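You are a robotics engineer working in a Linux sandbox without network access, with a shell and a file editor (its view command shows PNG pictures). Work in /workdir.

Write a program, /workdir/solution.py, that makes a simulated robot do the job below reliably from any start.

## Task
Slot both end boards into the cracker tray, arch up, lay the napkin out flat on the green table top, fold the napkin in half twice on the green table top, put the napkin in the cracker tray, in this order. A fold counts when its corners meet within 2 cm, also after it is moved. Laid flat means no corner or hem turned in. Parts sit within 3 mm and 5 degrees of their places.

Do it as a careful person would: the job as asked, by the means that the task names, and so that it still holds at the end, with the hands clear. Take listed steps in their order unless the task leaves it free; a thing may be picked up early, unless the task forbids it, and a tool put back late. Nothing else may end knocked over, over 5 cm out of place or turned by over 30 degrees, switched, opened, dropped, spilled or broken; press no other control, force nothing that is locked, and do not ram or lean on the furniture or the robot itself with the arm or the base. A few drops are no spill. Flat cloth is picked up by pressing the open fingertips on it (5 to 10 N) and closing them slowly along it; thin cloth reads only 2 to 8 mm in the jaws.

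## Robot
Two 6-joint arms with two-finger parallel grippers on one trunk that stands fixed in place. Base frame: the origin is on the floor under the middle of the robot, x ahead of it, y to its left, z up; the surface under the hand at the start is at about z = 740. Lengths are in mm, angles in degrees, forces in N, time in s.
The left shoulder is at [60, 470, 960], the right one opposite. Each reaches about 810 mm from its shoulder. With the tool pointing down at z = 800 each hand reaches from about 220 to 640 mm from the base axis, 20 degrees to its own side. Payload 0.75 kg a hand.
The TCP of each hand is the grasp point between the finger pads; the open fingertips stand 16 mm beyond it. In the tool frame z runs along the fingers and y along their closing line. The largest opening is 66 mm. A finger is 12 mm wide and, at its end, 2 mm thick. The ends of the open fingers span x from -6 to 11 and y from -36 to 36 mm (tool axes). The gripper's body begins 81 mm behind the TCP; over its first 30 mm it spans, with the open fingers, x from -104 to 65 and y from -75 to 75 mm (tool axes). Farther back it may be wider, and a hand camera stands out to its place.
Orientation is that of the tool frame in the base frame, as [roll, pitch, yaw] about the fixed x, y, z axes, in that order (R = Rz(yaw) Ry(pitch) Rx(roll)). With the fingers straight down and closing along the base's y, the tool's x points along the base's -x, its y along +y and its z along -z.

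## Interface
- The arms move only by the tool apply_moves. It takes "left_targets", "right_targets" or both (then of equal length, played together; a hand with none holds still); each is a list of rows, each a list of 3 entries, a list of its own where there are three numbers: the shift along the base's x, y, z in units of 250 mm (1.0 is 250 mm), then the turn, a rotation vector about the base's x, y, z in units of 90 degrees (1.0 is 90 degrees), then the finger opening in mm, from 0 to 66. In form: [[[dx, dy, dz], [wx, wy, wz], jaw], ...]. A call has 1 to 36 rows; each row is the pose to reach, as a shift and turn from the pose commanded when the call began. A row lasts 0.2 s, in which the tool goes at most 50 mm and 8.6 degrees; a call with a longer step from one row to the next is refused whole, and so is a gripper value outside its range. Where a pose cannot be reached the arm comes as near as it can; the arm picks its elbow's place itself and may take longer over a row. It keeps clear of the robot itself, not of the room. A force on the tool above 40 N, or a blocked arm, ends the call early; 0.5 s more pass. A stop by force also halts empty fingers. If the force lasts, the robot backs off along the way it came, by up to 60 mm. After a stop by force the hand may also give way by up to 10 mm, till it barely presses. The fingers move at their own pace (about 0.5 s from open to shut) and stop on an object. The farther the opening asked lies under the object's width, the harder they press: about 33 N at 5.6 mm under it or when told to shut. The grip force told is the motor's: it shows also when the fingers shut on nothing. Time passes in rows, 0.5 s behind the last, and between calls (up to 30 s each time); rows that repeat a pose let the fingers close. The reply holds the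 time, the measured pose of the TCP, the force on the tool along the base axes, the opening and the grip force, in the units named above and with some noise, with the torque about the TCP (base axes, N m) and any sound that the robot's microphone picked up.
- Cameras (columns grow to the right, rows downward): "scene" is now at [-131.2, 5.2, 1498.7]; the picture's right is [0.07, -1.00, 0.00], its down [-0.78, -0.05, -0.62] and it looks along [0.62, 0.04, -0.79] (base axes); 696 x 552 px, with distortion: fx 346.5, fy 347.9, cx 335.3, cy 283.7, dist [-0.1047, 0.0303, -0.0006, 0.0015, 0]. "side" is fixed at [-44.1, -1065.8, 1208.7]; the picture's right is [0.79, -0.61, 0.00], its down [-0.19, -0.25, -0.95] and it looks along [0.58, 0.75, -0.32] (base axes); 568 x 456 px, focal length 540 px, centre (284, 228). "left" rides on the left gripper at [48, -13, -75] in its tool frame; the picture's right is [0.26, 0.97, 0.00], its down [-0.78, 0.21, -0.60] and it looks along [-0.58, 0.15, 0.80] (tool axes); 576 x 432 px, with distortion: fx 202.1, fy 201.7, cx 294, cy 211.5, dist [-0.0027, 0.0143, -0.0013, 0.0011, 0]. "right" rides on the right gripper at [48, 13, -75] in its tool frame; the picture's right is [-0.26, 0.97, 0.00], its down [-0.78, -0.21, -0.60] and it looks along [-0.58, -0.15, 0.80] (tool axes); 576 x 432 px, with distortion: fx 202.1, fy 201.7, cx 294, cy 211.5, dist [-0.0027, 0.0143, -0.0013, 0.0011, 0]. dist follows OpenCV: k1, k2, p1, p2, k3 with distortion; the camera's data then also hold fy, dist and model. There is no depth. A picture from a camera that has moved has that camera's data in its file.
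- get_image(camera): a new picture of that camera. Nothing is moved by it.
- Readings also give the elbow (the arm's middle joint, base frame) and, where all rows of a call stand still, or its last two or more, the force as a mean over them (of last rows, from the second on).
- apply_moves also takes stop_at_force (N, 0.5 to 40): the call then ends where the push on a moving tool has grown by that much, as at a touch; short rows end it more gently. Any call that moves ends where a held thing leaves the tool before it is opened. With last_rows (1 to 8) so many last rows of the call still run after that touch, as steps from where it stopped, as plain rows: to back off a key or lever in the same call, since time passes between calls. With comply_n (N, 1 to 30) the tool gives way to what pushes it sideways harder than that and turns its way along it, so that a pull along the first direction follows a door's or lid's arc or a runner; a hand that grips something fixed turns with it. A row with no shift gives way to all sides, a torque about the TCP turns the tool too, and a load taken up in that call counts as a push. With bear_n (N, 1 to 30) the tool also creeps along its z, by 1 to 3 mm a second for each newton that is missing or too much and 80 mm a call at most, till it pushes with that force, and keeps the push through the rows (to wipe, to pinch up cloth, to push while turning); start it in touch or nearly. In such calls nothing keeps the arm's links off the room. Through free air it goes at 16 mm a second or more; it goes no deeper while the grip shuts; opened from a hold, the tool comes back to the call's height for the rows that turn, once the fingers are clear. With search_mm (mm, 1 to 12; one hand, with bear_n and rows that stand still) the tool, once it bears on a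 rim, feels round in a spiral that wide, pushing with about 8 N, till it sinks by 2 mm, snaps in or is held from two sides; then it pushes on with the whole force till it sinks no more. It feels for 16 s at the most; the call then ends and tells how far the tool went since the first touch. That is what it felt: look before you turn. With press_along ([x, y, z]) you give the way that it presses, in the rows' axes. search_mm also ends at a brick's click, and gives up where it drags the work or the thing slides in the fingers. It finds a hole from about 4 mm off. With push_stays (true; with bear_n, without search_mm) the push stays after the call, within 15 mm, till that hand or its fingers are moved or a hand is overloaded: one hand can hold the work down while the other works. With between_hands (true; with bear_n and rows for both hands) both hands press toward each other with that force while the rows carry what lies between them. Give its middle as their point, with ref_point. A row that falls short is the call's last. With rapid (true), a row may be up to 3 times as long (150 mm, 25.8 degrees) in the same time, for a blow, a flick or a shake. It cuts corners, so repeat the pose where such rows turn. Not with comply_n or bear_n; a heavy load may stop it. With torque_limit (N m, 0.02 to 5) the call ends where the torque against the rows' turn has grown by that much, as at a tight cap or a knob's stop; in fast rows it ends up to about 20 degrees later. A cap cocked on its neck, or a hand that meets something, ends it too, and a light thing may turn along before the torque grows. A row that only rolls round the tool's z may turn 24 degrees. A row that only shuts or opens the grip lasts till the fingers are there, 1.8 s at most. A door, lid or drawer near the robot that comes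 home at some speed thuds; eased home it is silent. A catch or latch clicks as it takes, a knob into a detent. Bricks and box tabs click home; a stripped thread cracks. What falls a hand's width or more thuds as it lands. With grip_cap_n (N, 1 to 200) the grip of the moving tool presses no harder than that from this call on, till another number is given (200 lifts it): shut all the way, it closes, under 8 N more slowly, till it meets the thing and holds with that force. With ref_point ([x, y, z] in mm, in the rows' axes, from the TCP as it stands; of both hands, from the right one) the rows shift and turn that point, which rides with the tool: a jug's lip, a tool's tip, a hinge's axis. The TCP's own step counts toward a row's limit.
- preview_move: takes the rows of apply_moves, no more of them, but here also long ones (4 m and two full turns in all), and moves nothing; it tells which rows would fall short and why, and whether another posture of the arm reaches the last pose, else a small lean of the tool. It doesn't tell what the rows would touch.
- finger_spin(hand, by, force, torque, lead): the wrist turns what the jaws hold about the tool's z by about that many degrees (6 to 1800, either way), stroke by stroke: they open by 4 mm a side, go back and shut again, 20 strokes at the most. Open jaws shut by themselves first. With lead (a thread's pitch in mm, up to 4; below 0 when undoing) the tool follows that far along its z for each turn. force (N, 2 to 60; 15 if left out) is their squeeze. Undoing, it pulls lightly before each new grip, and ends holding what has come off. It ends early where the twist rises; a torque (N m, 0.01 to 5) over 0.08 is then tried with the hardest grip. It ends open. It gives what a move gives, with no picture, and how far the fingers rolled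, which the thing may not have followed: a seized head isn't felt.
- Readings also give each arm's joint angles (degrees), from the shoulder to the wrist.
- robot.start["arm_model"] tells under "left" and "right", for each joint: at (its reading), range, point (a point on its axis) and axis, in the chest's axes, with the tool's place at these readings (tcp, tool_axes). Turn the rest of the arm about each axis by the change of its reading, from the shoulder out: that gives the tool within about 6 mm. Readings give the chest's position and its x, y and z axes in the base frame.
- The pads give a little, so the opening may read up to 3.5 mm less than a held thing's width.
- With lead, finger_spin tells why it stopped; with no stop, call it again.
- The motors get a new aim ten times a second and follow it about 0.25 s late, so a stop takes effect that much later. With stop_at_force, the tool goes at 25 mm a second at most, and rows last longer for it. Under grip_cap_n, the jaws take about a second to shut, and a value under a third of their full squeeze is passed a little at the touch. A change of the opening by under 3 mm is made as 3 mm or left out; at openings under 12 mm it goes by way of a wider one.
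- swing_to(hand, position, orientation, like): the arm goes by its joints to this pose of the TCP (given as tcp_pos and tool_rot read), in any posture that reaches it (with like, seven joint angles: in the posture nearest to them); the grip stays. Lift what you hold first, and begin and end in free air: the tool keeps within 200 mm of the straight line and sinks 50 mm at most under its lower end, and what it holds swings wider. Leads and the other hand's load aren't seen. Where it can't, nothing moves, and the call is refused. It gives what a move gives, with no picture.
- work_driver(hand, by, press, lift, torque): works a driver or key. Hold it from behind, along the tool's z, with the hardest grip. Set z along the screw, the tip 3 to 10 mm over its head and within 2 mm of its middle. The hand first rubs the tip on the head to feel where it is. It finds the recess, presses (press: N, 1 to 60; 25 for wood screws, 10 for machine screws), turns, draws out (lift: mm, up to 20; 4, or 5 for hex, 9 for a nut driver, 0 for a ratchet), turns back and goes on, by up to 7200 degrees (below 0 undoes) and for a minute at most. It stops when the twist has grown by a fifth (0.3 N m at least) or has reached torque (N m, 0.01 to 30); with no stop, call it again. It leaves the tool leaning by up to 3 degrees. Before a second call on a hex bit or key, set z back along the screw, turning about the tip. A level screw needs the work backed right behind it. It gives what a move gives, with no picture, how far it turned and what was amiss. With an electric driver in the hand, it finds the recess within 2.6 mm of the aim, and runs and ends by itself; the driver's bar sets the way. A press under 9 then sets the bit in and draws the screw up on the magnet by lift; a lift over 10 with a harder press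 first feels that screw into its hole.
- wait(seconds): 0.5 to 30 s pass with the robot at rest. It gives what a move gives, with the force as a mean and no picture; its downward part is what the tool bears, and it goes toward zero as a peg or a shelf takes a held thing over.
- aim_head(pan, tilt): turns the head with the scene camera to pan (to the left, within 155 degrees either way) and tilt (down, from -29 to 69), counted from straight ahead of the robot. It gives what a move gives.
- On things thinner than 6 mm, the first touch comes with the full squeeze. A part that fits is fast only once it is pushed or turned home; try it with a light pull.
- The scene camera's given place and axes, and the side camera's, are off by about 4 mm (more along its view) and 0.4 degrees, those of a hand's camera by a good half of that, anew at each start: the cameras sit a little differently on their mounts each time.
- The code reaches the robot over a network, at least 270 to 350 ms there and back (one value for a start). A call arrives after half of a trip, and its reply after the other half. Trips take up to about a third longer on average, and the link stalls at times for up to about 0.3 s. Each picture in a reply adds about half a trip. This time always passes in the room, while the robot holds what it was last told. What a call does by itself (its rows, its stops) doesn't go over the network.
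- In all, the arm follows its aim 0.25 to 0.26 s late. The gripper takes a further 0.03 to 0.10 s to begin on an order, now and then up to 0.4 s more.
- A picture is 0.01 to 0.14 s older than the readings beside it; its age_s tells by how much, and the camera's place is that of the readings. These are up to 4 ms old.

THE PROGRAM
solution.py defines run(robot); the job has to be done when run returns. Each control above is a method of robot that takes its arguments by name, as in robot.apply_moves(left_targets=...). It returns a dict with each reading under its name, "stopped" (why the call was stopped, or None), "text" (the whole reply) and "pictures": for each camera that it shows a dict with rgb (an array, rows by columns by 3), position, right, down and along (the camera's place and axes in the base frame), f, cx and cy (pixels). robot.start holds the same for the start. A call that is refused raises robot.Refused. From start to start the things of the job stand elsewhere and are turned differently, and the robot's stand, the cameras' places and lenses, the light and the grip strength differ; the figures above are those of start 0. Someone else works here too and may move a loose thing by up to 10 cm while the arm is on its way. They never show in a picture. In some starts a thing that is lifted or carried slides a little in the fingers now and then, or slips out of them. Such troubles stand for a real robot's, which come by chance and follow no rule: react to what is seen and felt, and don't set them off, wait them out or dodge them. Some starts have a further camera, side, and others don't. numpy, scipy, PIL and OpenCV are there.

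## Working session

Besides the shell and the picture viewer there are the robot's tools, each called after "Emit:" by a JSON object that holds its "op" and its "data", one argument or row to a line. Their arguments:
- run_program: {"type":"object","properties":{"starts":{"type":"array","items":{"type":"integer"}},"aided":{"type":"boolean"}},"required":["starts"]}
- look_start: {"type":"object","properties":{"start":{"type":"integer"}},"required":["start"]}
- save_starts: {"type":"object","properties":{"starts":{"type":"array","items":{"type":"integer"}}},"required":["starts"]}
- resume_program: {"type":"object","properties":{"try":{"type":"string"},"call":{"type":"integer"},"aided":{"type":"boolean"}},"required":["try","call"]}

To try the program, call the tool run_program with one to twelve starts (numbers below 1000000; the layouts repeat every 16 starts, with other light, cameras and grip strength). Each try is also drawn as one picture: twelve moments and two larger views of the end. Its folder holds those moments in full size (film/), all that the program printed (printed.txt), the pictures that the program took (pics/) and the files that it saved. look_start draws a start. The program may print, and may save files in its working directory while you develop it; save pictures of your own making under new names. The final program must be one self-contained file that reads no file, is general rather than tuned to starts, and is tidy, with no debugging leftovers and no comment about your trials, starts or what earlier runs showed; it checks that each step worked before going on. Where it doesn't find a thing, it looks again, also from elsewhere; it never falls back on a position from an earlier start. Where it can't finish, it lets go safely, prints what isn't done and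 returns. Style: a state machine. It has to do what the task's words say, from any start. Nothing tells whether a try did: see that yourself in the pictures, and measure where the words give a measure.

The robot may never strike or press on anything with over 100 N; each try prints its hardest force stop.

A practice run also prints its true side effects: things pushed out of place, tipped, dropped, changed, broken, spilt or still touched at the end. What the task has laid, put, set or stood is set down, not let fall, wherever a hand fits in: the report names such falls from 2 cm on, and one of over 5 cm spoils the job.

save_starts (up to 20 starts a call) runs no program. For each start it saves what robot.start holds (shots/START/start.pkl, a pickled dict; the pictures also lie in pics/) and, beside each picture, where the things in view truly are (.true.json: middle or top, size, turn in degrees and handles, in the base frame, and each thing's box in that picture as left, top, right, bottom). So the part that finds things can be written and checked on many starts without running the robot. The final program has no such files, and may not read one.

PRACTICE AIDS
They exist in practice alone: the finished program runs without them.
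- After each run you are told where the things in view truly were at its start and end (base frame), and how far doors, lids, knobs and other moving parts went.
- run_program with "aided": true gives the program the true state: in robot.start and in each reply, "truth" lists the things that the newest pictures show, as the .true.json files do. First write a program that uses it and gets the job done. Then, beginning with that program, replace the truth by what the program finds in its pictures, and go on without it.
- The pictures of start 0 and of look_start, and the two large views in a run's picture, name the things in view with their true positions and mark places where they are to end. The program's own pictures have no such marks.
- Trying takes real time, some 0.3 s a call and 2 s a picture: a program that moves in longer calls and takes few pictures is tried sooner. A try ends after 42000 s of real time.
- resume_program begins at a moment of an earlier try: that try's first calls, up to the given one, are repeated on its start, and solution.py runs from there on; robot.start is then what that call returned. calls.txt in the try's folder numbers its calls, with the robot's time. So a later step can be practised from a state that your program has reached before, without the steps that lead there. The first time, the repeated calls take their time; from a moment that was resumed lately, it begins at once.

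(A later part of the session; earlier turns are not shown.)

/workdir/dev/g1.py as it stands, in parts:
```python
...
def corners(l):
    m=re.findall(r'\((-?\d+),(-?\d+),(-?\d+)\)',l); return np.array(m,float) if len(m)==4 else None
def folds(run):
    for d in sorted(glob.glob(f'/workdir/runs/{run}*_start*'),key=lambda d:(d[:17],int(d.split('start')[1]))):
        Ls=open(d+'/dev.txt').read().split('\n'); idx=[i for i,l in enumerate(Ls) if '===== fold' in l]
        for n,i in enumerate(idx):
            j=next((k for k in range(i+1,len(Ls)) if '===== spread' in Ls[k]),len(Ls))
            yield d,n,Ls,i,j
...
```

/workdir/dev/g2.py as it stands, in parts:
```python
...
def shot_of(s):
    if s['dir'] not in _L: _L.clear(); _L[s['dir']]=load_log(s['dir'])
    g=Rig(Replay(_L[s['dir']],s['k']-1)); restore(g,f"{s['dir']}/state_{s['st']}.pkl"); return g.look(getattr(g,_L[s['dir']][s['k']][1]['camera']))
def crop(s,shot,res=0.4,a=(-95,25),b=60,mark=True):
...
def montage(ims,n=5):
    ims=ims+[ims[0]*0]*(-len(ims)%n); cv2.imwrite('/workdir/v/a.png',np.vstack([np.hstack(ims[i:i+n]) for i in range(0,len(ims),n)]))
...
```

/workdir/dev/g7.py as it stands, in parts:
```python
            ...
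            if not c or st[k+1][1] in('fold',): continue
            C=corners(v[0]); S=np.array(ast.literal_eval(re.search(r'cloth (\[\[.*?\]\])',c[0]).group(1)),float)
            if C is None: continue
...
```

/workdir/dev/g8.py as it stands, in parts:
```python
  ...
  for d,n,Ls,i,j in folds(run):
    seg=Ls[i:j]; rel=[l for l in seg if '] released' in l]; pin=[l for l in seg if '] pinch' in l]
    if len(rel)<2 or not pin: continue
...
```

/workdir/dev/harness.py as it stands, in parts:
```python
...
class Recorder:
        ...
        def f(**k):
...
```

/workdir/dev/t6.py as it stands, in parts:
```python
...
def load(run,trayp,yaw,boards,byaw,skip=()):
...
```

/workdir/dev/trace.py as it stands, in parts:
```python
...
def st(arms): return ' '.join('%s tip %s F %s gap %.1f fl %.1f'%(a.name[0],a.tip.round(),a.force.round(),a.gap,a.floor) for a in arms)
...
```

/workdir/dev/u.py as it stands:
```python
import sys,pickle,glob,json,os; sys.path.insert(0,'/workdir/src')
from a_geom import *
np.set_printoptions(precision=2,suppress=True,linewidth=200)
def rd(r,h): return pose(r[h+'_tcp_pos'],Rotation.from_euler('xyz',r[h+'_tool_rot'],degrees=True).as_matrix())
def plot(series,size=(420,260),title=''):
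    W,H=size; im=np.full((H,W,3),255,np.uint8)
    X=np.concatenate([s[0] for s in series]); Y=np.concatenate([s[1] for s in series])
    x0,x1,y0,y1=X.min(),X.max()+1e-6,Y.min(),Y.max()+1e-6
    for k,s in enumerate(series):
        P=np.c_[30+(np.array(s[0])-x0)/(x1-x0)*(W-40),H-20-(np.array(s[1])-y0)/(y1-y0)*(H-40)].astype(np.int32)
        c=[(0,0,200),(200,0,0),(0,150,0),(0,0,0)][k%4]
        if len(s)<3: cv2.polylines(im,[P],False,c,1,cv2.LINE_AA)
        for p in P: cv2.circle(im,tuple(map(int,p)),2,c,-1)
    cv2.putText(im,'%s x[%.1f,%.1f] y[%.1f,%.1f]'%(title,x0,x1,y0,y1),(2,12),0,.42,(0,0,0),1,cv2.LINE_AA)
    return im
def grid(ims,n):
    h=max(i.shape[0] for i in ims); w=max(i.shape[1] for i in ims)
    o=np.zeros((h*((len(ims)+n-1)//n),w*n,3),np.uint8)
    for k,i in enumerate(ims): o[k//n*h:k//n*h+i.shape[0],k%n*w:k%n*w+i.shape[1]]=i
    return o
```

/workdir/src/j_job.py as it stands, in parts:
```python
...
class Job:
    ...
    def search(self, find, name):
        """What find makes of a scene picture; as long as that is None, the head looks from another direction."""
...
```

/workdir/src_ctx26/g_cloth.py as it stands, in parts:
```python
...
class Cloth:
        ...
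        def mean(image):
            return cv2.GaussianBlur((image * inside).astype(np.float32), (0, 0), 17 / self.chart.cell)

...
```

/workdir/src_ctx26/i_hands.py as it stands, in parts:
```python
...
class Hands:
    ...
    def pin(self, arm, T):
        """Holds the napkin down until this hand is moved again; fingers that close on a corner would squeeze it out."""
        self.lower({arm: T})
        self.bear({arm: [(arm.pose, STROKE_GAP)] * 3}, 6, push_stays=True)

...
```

```bash
cd /workdir
cd dev; cat > g9.py <<'E'
from g1 import *
import pickle
for run in ('094','095'):
  for d,n,Ls,i,j in folds(run):
    seg=Ls[i:j]; rel=[l for l in seg if '] released' in l]
    if len(rel)<2: continue
    flat=corners([l for l in Ls[:i] if 'VIEW' in l][-1]); A=corners(rel[0]); Z=corners(rel[1]); st=np.argsort(A[:,1]); S,M=st[:2],st[2:]
    far=flat[:,0]>flat[:,0].mean(); T,B=(S if far[S[0]] else S[::-1]); I,O=(M if far[M[0]] else M[::-1])
    c=[l for l in Ls[:i] if '   cloth' in l][-1]
    import ast; Sn=np.array(ast.literal_eval(re.search(r'cloth (\[\[.*?\]\])',c).group(1)),float)
    ins=[int(np.linalg.norm(flat[q,:2]-flat[:,:2].mean(0))-243) for q in (I,O)]
    print(d.split('start')[1].rjust(3),n,'blunt FL,NL',re.search(r'blunt \[(.*?)\]',c).group(1).replace('.','').split()[2:],'skew',re.search(r'skew (\S+)',c).group(1),'%.0f'%(np.linalg.norm(flat[B,:2]-flat[I,:2])-np.linalg.norm(flat[T,:2]-flat[O,:2])),'ins',ins,'z flat',flat[[I,O],2],'z f1',A[[I,O],2],'z end',Z[[I,O],2],'I,O-B',(Z[I]-Z[B])[:2],(Z[O]-Z[B])[:2], '<<<' if max(np.linalg.norm(Z[q]-Z[B]) for q in (I,O))>38 else '')
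E
python3 g9.py | tr -d '.' | sed 's/  */ /g'
```

```text
 96 0 blunt FL,NL ['3', '9'] skew -13 -6 ins [-3, -1] z flat [1 8] z f1 [1 1] z end [3 8] I,O-B [-4 -4] [10 11] 
 96 1 blunt FL,NL ['1', '2'] skew 3 2 ins [0, 0] z flat [3 1] z f1 [2 1] z end [2 3] I,O-B [-6 -4] [ 6 19] 
 98 0 blunt FL,NL ['1', '4'] skew 8 4 ins [0, -1] z flat [4 4] z f1 [2 1] z end [1 5] I,O-B [-6 -6] [ 2 17] 
 98 1 blunt FL,NL ['1', '9'] skew 1 6 ins [1, -4] z flat [5 1] z f1 [2 1] z end [3 3] I,O-B [-4 -7] [ 9 23] 
 99 0 blunt FL,NL ['3', '2'] skew 9 6 ins [3, 0] z flat [1 1] z f1 [1 1] z end [3 4] I,O-B [ 2 14] [14 36] <<<
 99 1 blunt FL,NL ['2', '3'] skew 10 9 ins [1, -3] z flat [1 2] z f1 [1 1] z end [7 4] I,O-B [-6 -6] [ 8 19] 
100 0 blunt FL,NL ['1', '2'] skew 15 5 ins [0, -3] z flat [1 1] z f1 [1 1] z end [2 4] I,O-B [ -9 -11] [ 7 15] 
100 1 blunt FL,NL ['2', '9'] skew 2 30 ins [1, -10] z flat [ 1 15] z f1 [2 1] z end [14 16] I,O-B [-7 -5] [ 0 18] 
101 0 blunt FL,NL ['1', '3'] skew 11 9 ins [1, -2] z flat [1 2] z f1 [1 1] z end [3 7] I,O-B [ 1 -6] [14 20] 
101 1 blunt FL,NL ['4', '8'] skew -10 -16 ins [-6, 0] z flat [ 1 10] z f1 [2 1] z end [ 7 17] I,O-B [-1 1] [12 6] 
102 0 blunt FL,NL ['2', '3'] skew -14 -12 ins [-3, 2] z flat [1 1] z f1 [2 2] z end [2 2] I,O-B [5 6] [17 5] 
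102 1 blunt FL,NL ['4', '1'] skew 19 15 ins [2, -5] z flat [1 1] z f1 [2 1] z end [5 3] I,O-B [-3 -8] [11 29] 
102 2 blunt FL,NL ['2', '2'] skew 1 1 ins [-3, -2] z flat [2 1] z f1 [8 7] z end [7 5] I,O-B [-4 -4] [-9 41] <<<
103 0 blunt FL,NL ['1', '4'] skew -11 -16 ins [-3, 2] z flat [3 1] z f1 [4 1] z end [3 3] I,O-B [0 3] [19 11] 
103 1 blunt FL,NL ['0', '5'] skew -9 -2 ins [-2, 0] z flat [8 1] z f1 [11 3] z end [2 7] I,O-B [-5 0] [8 2] 
104 0 blunt FL,NL ['1', '4'] skew 10 5 ins [0, -2] z flat [1 1] z f1 [2 1] z end [4 4] I,O-B [-2 -4] [ 6 13] 
104 1 blunt FL,NL ['5', '8'] skew -1 -20 ins [-16, -1] z flat [18 1] z f1 [19 3] z end [ 2 12] I,O-B [-4 5] [12 18] 
105 0 blunt FL,NL ['2', '2'] skew 10 4 ins [1, -1] z flat [1 1] z f1 [1 1] z end [1 2] I,O-B [ -7 -19] [12 8] 
105 1 blunt FL,NL ['5', '7'] skew -9 -8 ins [-4, 0] z flat [1 7] z f1 [1 1] z end [2 2] I,O-B [-26 61] [10 9] <<<
106 0 blunt FL,NL ['1', '4'] skew 7 6 ins [1, -1] z flat [1 1] z f1 [1 1] z end [3 3] I,O-B [ 1 -1] [13 29] 
106 1 blunt FL,NL ['1', '7'] skew 3 -1 ins [0, -2] z flat [4 7] z f1 [10 1] z end [ 1 10] I,O-B [10 4] [12 25] 
107 0 blunt FL,NL ['2', '3'] skew 11 11 ins [2, -2] z flat [1 1] z f1 [2 1] z end [1 3] I,O-B [ -8 -10] [ 8 17] 
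107 1 blunt FL,NL ['1', '6'] skew 10 8 ins [-1, -7] z flat [4 1] z f1 [11 7] z end [2 4] I,O-B [-1 -3] [-24 64] <<<
108 0 blunt FL,NL ['1', '7'] skew -8 -13 ins [-3, 2] z flat [1 1] z f1 [1 1] z end [3 4] I,O-B [ 1 -5] [18 9] 
109 0 blunt FL,NL ['1', '2'] skew 2 0 ins [-1, 0] z flat [1 1] z f1 [1 1] z end [1 3] I,O-B [ -5 -11] [ 7 -7] 
110 0 blunt FL,NL ['4', '4'] skew 13 10 ins [0, -1] z flat [1 2] z f1 [1 1] z end [1 4] I,O-B [-8 -8] [ 6 18] 
111 0 blunt FL,NL ['1', '5'] skew 3 2 ins [2, 0] z flat [1 2] z f1 [2 1] z end [3 3] I,O-B [2 2] [ 8 21] 
112 0 blunt FL,NL ['1', '1'] skew 10 6 ins [0, 0] z flat [1 1] z f1 [2 1] z end [3 3] I,O-B [-2 -7] [ 8 16] 
114 0 blunt FL,NL ['1', '1'] skew 10 13 ins [3, -2] z flat [2 1] z f1 [2 1] z end [3 8] I,O-B [-6 67] [11 33] <<<
115 0 blunt FL,NL ['1', '1'] skew 12 -1 ins [0, -1] z flat [4 1] z f1 [6 1] z end [1 4] I,O-B [15 17] [21 32] <<<
116 0 blunt FL,NL ['1', '1'] skew 12 7 ins [2, -2] z flat [1 1] z f1 [2 1] z end [3 3] I,O-B [5 2] [15 25] 
117 0 blunt FL,NL ['2', '1'] skew 12 9 ins [3, -2] z flat [1 2] z f1 [2 1] z end [3 5] I,O-B [-4 -5] [10 19] 
118 0 blunt FL,NL ['2', '6'] skew 13 11 ins [4, -3] z flat [1 1] z f1 [6 4] z end [2 1] I,O-B [-3 -4] [10 27] 
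119 0 blunt FL,NL ['2', '13'] skew 5 9 ins [-1, -5] z flat [ 1 10] z f1 [1 0] z end [ 6 19] I,O-B [-12 -13] [-6 20] 
```

```bash
cd /workdir/dev; python3 g2.py 095 >/dev/null; cat > g4.py <<'E'
from g2 import *
S=pickle.load(open('sights_095.pkl','rb'))+pickle.load(open('sights_094.pkl','rb'))
seen=set(); B=[]
for s in S:
    key=(s['name'].split('@')[0],s['state'])
    if key not in seen and key[0] in('114.0','119.0','115.0','105.1','108.0','116.0'): seen.add(key); B.append(s)
B.sort(key=lambda s:(s['state'],s['name']))
montage([crop(s,shot_of(s),res=0.55,a=(-105,20),b=58) for s in B],6)
E
python3 g4.py
```

```text
(no output)
```

View /workdir/v/a.png

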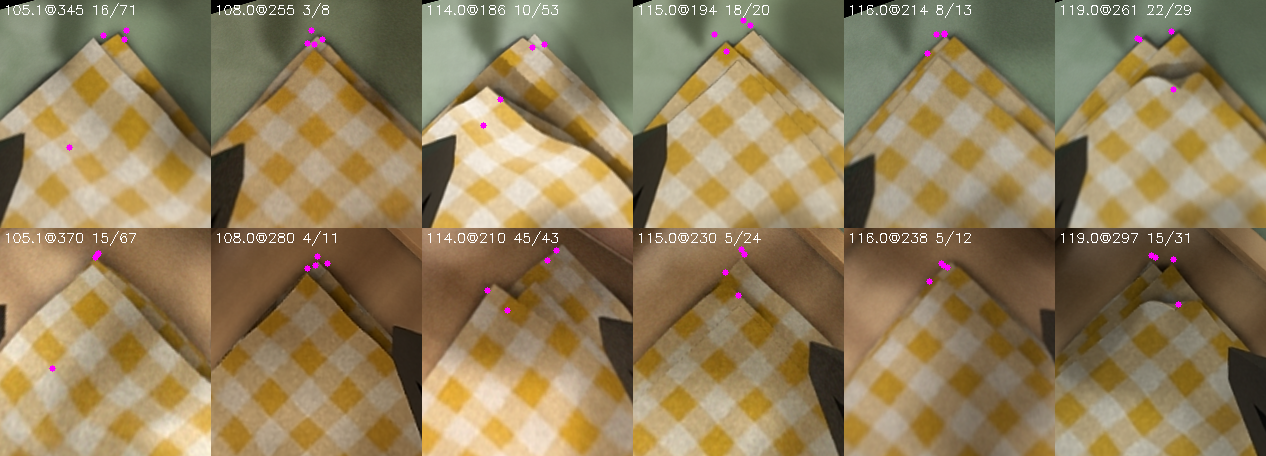

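```bash
cd /workdir/dev; cat > g10.py <<'E'
from g1 import *
import ast
rows=[]
for run in ('094','095'):
  for d,n,Ls,i,j in folds(run):
    seg=Ls[i:j]; rel=[l for l in seg if '] released' in l]; pin=[l for l in seg if '] pinch' in l]; fol=[l for l in seg if '] follow' in l]; tk=[l for l in seg if '] take' in l][0]
    if len(rel)<2: continue
    flat=corners([l for l in Ls[:i] if 'VIEW' in l][-1]); A=corners(rel[0]); Z=corners(rel[1]); st=np.argsort(A[:,1]); S,M=st[:2],st[2:]
    far=flat[:,0]>flat[:,0].mean(); T,B=(S if far[S[0]] else S[::-1]); I,O=(M if far[M[0]] else M[::-1])
    tp=lambda l:np.array([[float(x) for x in m.split()] for m in re.findall(r'tip \[(.*?)\]',l)])
    c=[l for l in Ls[:i] if '   cloth' in l][-1]; Sn=np.array(ast.literal_eval(re.search(r'cloth (\[\[.*?\]\])',c).group(1)),float)
    L,Rr=(Sn[2]+Sn[3])/2,(Sn[0]+Sn[1])/2; u=(L-Rr)/np.linalg.norm(L-Rr); P=tp(pin[0]); pl=np.array([[float(x) for x in m.split()] for m in re.findall(r'[lr] \[(.*?)\]',tk)])
    a,b=(L-P[0,:2])@u,(P[1,:2]-Rr)@u; pa,pb=(L-pl[0])@u,(pl[1]-Rr)@u
    f1=tp(fol[2]); sw=tp(fol[3])[0]; u1=(f1[0]-f1[1])[:2]; u1/=np.linalg.norm(u1); v=np.array([u1[1],-u1[0]])
    land=(sw-f1[1])[:2]; lag=(Z[[I,O]].mean(0)-Z[[T,B]].mean(0))[:2]; mv=(Z[[T,B]].mean(0)-A[[T,B]].mean(0))[:2]
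    a1=(A[[I,O]].mean(0)-f1[0])[:2]@u1; b1=(f1[1]-A[[T,B]].mean(0))[:2]@u1
    rows.append((lag@u1,lag@v,b-a,pb-pa,b1-a1,land@u1,land@v))
    print(d.split('start')[1].rjust(3),n,'lag %3.0f %3.0f | inset l %3.0f r %3.0f planned %3.0f %3.0f after f1 %3.0f %3.0f | land %3.0f %3.0f static moved %2.0f %2.0f'%(lag@u1,lag@v,a,b,pa,pb,a1,b1,land@u1,land@v,mv@u1,mv@v),re.findall(r'lean \d+ ?a?',tk))
R=np.array(rows); R=R[R[:,0]<30]
def reg(y,X,names):
    X1=np.c_[X,np.ones(len(y))]; c=np.linalg.lstsq(X1,y,rcond=None)[0]; r=y-X1@c; se=np.sqrt(np.diag(np.linalg.inv(X1.T@X1)))*r.std()
    print('  ',' '.join('%s %.2f(%.2f)'%z for z in zip(names+['1'],c,se)),'res %.1f of %.1f'%(r.std(),y.std()))
reg(R[:,0],R[:,[2,5]],['b-a','land']); reg(R[:,0],R[:,[3,5]],['planned','land']); reg(R[:,0],R[:,[4,5]],['true','land']); reg(R[:,1],R[:,[6]],['land v'])
E
python3 g10.py
```

```text
 96 0 lag   6  -0 | inset l  21 r  19 planned  18  13 after f1  19  22 | land  -0  11 static moved  0  0 ['lean 5 ', 'lean 0']
 96 1 lag   6  -1 | inset l  23 r  17 planned  18  13 after f1  21  19 | land   5   4 static moved -4 -3 ['lean 5 ', 'lean 0']
 98 0 lag   4  -4 | inset l  24 r  18 planned  17  12 after f1  13  23 | land   2   9 static moved -1  0 ['lean 10 ', 'lean 0']
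 98 1 lag   7   0 | inset l  24 r  18 planned  18  13 after f1  15  25 | land   2  10 static moved -0  1 ['lean 10 ', 'lean 0']
 99 0 lag  19   5 | inset l  22 r  26 planned  18  19 after f1  29  13 | land   3   8 static moved  0 -0 ['lean 5 ', 'lean 5']
 99 1 lag   6   0 | inset l  23 r  24 planned  19  18 after f1  26  14 | land   1   9 static moved -1  1 ['lean 5 ', 'lean 5']
100 0 lag   1  -2 | inset l  22 r  24 planned  18  18 after f1  26  14 | land   2  10 static moved  1  0 ['lean 5 ', 'lean 5']
100 1 lag   3  -3 | inset l  21 r  26 planned  18  18 after f1  24   6 | land   4  11 static moved -5  7 ['lean 5 ', 'lean 5']
101 0 lag   4   2 | inset l  24 r  18 planned  18  13 after f1  22  14 | land   2  10 static moved -3  3 ['lean 5 ', 'lean 0']
101 1 lag   6   3 | inset l  24 r  19 planned  18  13 after f1  21  15 | land  -1  12 static moved  0 -1 ['lean 5 ', 'lean 0']
102 0 lag  11  12 | inset l  22 r  20 planned  18  13 after f1  11  23 | land   1  12 static moved  0  0 ['lean 5 ', 'lean 0']
102 1 lag   8   2 | inset l  22 r  18 planned  18  12 after f1  16  22 | land   1  11 static moved -1  0 ['lean 5 ', 'lean 0']
102 2 lag  18  -7 | inset l  22 r  19 planned  19  12 after f1  17  24 | land   2   8 static moved -3 -1 ['lean 5 ', 'lean 0']
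103 0 lag  12   7 | inset l  22 r  24 planned  18  18 after f1  22  21 | land   4  11 static moved -0 -0 ['lean 5 ', 'lean 5']
103 1 lag   2   2 | inset l  24 r  24 planned  18  18 after f1  22  15 | land   3  11 static moved -1 -1 ['lean 5 ', 'lean 5']
104 0 lag   4   0 | inset l  22 r  19 planned  18  13 after f1  21  18 | land   3   8 static moved -1 -0 ['lean 5 ', 'lean 0']
104 1 lag  11   1 | inset l  21 r  19 planned  18  13 after f1  10  19 | land   1  10 static moved  0 -0 ['lean 5 ', 'lean 0']
105 0 lag  -9   1 | inset l  23 r  20 planned  18  12 after f1  35   6 | land   0  11 static moved  0  0 ['lean 5 ', 'lean 0']
105 1 lag  37 -10 | inset l  22 r  19 planned  18  13 after f1  20  13 | land  -1  11 static moved -1 -2 ['lean 5 ', 'lean 0']
106 0 lag  12   5 | inset l  17 r  19 planned  13  14 after f1  14  18 | land   1   9 static moved  0  0 ['lean 0 ', 'lean 0']
106 1 lag  14   7 | inset l  15 r  18 planned  13  13 after f1  13  15 | land   2  11 static moved  0 -1 ['lean 0 ', 'lean 0']
107 0 lag   0  -0 | inset l  23 r  18 planned  18  13 after f1  26  14 | land  -1  11 static moved -0  0 ['lean 5 ', 'lean 0']
107 1 lag  30 -13 | inset l  22 r  19 planned  19  12 after f1  23  14 | land  -1  13 static moved -1 -1 ['lean 5 ', 'lean 0']
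108 0 lag   4   5 | inset l  21 r  18 planned  18  12 after f1  23  14 | land  -3  12 static moved  0  0 ['lean 5 ', 'lean 0']
109 0 lag -11  -2 | inset l  24 r  19 planned  18  13 after f1  27  -2 | land   3   7 static moved -4  4 ['lean 5 ', 'lean 0']
110 0 lag   2  -2 | inset l  23 r  18 planned  18  13 after f1  31  11 | land   4  10 static moved  0  0 ['lean 5 ', 'lean 0']
111 0 lag  13   3 | inset l  16 r  26 planned  13  18 after f1  14  20 | land   3  11 static moved  0  0 ['lean 0 ', 'lean 15']
112 0 lag   3   2 | inset l  24 r  18 planned  18  13 after f1  22  16 | land   3  10 static moved  1  0 ['lean 5 ', 'lean 0']
114 0 lag  46   0 | inset l  22 r  19 planned  18  13 after f1  15  26 | land   4   9 static moved  1  0 ['lean 5 ', 'lean 0']
115 0 lag  24  15 | inset l  23 r  23 planned  18  18 after f1  24  17 | land   1  12 static moved  0  0 ['lean 5 ', 'lean 5']
116 0 lag  12   6 | inset l  22 r  25 planned  18  18 after f1  24  22 | land   3  12 static moved  0  0 ['lean 5 ', 'lean 5']
117 0 lag   6   2 | inset l  22 r  22 planned  18  13 after f1  25  18 | land   2   9 static moved -1 -0 ['lean 5 ', 'lean 0']
118 0 lag  10   2 | inset l  19 r  17 planned  18  13 after f1  14  24 | land   1  11 static moved -1 -1 ['lean 5 ', 'lean 0']
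119 0 lag   2 -11 | inset l  21 r  25 planned  18  18 after f1  20  13 | land   4   8 static moved -1  0 ['lean 5 ', 'lean 5']
   b-a 0.73(0.30) land -0.38(0.71) 1 8.44(1.87) res 6.5 of 7.0
   planned 0.95(0.41) land -0.44(0.72) 1 10.59(2.43) res 6.5 of 7.0
   true 0.38(0.10) land 0.31(0.61) 1 7.90(1.56) res 5.7 of 7.0
   land v 1.38(0.43) 1 -12.15(4.37) res 4.2 of 4.9
```

```bash
cd /workdir; for s in 116 108; do awk '/twisted/{f=1} f' runs/095_start$s/dev.txt | grep "bear 10\|ironed\|VIEW\|cloth" | cut -c1-150 | sed 's/ r[0-9]*\]/]/' | grep -B8 -A9 "ironed 1" | head -20; done; cd dev; cat > g11.py <<'E'
from v import *
for s,ks in (('116',(153,155,157,159,161,163,165,167,169,171,173,175,177,179,181,183,185,187,189,191)),):
    L=pickle.load(open(f'/workdir/runs/095_start{s}/log.pkl','rb'))
    for k in range(155,192):
        t=[t for t in L[k][2].get('truth') or [] if t['name']=='napkin']
        if t and 'left_tcp_pos' in L[k][2]: print(k,L[k][1].get('bear_n',''),np.round(t[0]['own_corners'][0]).astype(int),np.round(t[0]['centre']).astype(int)[:2],end=' | ')
E
python3 g11.py
```

```text
[154 t360] VIEW (409,174,3) (386,163,3) (413,174,1) (406,174,2) top 23 open 0.27 d [ 3  4  7 23 25 29] stowed False near 226.0
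[154 t360]    cloth [[311, 36], [449, -68], [553, 71], [405, 180]] len [173. 173. 184. 172.] blunt [ 4.  3.  1. 11.] rag [4. 3. 3. 8.] area 0.26 
[158 t370]   bear 10 r tip [426.8 -26.8 747.1] tilt -0.2 gap 12.0  d [ 3  5  7 23 26 29]
[159 t373]   bear 10 r tip [422.8 -20.9 746.8] tilt 0.7 gap 65.4  d [ 3  5  8 23 26 31]
[164 t379]   bear 10 r tip [389.7  -0.9 745.4] tilt -0.4 gap 12.0  d [ 2  5  7 25 26 31]
[165 t382]   bear 10 r tip [385.3   5.9 745.9] tilt 0.7 gap 65.5  d [ 2  5  7 24 26 30]
[171 t400]   bear 10 l tip [351.1  17.3 743.6] tilt 0.8 gap 12.0  d [ 3  4  7 24 27 30]
[172 t402]   bear 10 l tip [351.2  15.9 743.5] tilt -0.2 gap 65.5  d [ 2  5  7 24 26 30]
[173 t404] ironed 1 (393,142,3) (375,123,3) (398,143,1) (391,141,2) top 21 open 0.27 d [ 2  5  7 24 26 31]
[177 t411]   bear 10 l tip [472.5 -35.2 745.9] tilt 0.1 gap 12.1  d [ 3  5  8 23 26 30]
[178 t415]   bear 10 l tip [475.  -41.6 746.4] tilt -0.6 gap 65.9  d [ 2  5  7 38 39 43]
[183 t422]   bear 10 l tip [498.4   7.3 745.4] tilt -0.2 gap 11.7  d [ 3  5  7 38 41 44]
[184 t425]   bear 10 l tip [503.1   3.9 745.1] tilt -0.2 gap 64.9  d [ 3  5  6 37 41 42]
[189 t431]   bear 10 l tip [528.6  38.  745.7] tilt -0.2 gap 12.5  d [ 3  4  6 32 35 38]
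[190 t434]   bear 10 l tip [530.1  31.7 745.5] tilt 0.2 gap 65.0  d [ 1  4  5 19 23 23]
[191 t435] ironed -1 (406,126,2) (392,108,3) (407,126,1) (402,124,2) top 18 open 0.26 d [ 1  4  5 19 23 24]
[193 t441] VIEW (406,126,2) (392,108,3) (407,126,1) (402,124,2) top 18 open 0.26 d [ 1  4  5 19 23 24] stowed False near 226.0
[193 t441]    cloth [[359, -44], [528, -88], [574, 77], [406, 125]] len [175. 171. 174. 175.] blunt [6. 5. 1. 4.] rag [4. 2. 2. 2.] area 0.26 ske
[212 t521] VIEW (396,170,5) (401,167,1) (400,176,2) (406,171,3) top 20 open 0.27 d [ 7  7  8  8  9 10] stowed False near 248.0
[212 t521]    cloth [[281, 49], [404, -74], [527, 50], [404, 174]] len [174. 175. 175. 175.] blunt [3. 5. 3. 2.] rag [2. 3. 3. 1.] area 0.26 ske
[216 t532]   bear 10 r tip [382.8 -33.2 744.4] tilt 0.6 gap 12.0  d [ 7  7  7  8  9 10]
[217 t535]   bear 10 r tip [384.3 -26.9 744.5] tilt -0.3 gap 65.2  d [ 7  8  8  9  9 12]
[223 t553]   bear 10 l tip [347.9  -5.1 744.9] tilt 0.5 gap 12.3  d [ 6  7  9  9  9 11]
[224 t556]   bear 10 l tip [349.4  -7.4 744.6] tilt 0.2 gap 65.2  d [ 7  7  8  8  9 12]
[229 t563]   bear 10 l tip [316.3  29.5 744.6] tilt 0.3 gap 11.9  d [ 7  8  8  9 10 12]
[230 t566]   bear 10 l tip [320.1  21.9 745.5] tilt 1.2 gap 65.7  d [ 6  8  8  8  9 12]
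[231 t567] ironed 1 (387,169,5) (394,166,1) (393,175,2) (399,170,3) top 19 open 0.27 d [ 7  8  9  9  9 12]
[236 t584]   bear 10 r tip [428.7 -35.1 742.6] tilt 0.8 gap 12.3  d [ 7  8  9  9  9 12]
[237 t587]   bear 10 r tip [432.2 -30.3 742.9] tilt 0.7 gap 65.9  d [ 7  8  9  9  9 12]
[243 t603]   bear 10 l tip [469.3  -9.4 744.3] tilt -0.1 gap 12.0  d [ 6  7  8  8  9 11]
[244 t606]   bear 10 l tip [472.3 -15.1 744.3] tilt -0.1 gap 65.7 n 0.27 d [6 7 7 8 9 9]
[249 t613]   bear 10 l tip [501.5  22.9 744.5] tilt 0.0 gap 12.3 n 0.27 d [6 7 7 7 8 9]
[250 t621]   bear 10 l tip [508.2  23.4 744.7] tilt 0.2 gap 65.9 n 0.27 d [6 7 7 8 8 9]
[251 t622] ironed -1 (399,164,5) (403,162,1) (401,170,2) (407,166,3) top 10 open 0.27 d [6 6 7 7 8 8]
[253 t628] VIEW (399,164,5) (403,162,1) (401,170,2) (407,166,3) top 10 open 0.27 d [6 6 7 7 8 8] stowed False near 248.0
[253 t628]    cloth [[289, 36], [421, -78], [536, 52], [406, 168]] len [174. 174. 174. 176.] blunt [3. 3. 2. 2.] rag [1. 1. 2. 1.] area 0.26 ske
155  [409 174 743] [420  59] | 156  [409 174 743] [420  59] | 157  [409 174 743] [420  58] | 158 10 [409 174 743] [420  58] | 159 10 [403 166 743] [423  51] | 160  [403 166 743] [422  51] | 161  [403 166 743] [422  51] | 162  [403 166 743] [422  51] | 163  [402 165 743] [422  50] | 164 10 [402 165 743] [422  50] | 165 10 [397 158 743] [430  46] | 166  [397 157 743] [430  45] | 167  [397 157 743] [430  45] | 168  [397 157 743] [430  45] | 169  [397 157 743] [430  45] | 170  [396 156 743] [431  45] | 171 10 [396 154 743] [433  43] | 172 10 [393 141 743] [446  37] | 173  [393 142 743] [445  38] | 174  [393 142 743] [445  38] | 175  [393 142 743] [445  38] | 176  [393 142 743] [445  37] | 177 10 [394 137 743] [447  34] | 178 10 [389 123 743] [447  20] | 179  [388 125 743] [446  22] | 180  [388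 125 743] [446  22] | 181  [388 125 743] [446  22] | 182  [388 125 743] [445  22] | 183 10 [388 125 743] [445  22] | 184 10 [395 122 743] [446  16] | 185  [394 122 743] [446  16] | 186  [394 122 743] [446  16] | 187  [394 122 743] [446  16] | 188  [395 122 743] [446  17] | 189 10 [398 122 743] [448  16] | 190 10 [407 126 742] [457  21] | 191  [406 126 742] [457  22] | 
```

```bash
cd /workdir; wc -l src/*; cat build.sh
```

```text
   123 src/a_geom.py
   289 src/b_fit.py
   273 src/c_robot.py
   241 src/d_survey.py
   224 src/e_reach.py
   351 src/f_boards.py
   200 src/g_cloth.py
   456 src/h_plans.py
   232 src/i_hands.py
   512 src/j_job.py
  2901 total
  071 result (CLEAN, unaided; 90 min): OK 80(11) 84(10) 85(18.5) 88(17) 90(15) 91(16) 93(13); FAIL 83 (27, unseen), 86 (35, unseen), 89 (91: corner folded back unseen), 81 (layout 1 never flat), 95 (board slipped out, lies on table). = 7/12
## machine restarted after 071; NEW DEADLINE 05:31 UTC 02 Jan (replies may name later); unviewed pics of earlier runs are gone
PLAN (17:30): (B) fold study batch: stepwise swing logs + right-hand pictures, re-swing while K2 is still held, forced nudges; (A) fallen-board recovery; (C) layout 1/7; 86 = tidy accepted seen 23 (slant .65 too small); 83 = top layers short along a hem (no outline evidence)
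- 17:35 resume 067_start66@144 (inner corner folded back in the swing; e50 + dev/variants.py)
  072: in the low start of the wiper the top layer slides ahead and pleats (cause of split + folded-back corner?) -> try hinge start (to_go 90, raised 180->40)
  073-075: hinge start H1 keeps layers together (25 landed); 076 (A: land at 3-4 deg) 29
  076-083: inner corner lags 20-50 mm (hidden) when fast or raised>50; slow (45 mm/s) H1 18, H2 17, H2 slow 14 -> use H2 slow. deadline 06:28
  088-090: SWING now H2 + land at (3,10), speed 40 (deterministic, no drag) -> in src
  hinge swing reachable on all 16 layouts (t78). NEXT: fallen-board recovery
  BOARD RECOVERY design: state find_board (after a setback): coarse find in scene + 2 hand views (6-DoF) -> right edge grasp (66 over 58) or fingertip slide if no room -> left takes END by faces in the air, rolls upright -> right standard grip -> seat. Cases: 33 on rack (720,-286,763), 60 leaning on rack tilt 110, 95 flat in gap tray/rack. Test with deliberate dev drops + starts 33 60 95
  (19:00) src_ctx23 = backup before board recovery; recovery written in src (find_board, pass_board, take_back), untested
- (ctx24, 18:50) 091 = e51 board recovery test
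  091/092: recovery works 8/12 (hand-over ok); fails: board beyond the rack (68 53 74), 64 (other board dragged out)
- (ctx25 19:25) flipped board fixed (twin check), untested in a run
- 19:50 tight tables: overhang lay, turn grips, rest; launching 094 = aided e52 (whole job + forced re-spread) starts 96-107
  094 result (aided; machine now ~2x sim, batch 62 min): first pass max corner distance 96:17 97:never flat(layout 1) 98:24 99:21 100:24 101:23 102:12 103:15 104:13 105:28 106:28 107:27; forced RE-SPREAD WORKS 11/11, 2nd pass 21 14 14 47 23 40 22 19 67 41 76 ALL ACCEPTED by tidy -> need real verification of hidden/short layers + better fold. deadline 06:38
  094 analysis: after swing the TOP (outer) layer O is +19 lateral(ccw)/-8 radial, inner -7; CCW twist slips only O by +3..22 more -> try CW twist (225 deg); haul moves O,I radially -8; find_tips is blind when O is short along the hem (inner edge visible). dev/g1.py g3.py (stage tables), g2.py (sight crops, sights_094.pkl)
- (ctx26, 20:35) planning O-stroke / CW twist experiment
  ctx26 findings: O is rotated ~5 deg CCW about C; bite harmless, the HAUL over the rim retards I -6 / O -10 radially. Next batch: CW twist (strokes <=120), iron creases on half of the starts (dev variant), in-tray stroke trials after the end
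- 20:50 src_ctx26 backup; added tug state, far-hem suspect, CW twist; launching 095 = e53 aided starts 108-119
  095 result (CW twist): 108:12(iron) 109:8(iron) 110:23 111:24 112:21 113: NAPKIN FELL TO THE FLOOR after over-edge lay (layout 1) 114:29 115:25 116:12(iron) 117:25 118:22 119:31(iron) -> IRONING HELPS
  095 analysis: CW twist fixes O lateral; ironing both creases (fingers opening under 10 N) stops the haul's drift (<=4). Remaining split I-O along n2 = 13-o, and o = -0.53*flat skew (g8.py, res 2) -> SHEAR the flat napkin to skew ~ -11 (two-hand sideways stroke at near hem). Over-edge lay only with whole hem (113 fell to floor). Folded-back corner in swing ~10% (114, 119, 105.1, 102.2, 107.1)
#!/bin/bash
# build.sh            -> final program;  build.sh dev/x.py ... -> with harness and experiment
cd /workdir
if [ $# -eq 0 ]; then cat src/[a-z]_*.py > solution.py; else cat src/[a-z]_*.py dev/harness.py "$@" > solution.py; fi
python3 -m py_compile solution.py && rm -rf __pycache__; wc -l solution.py
```

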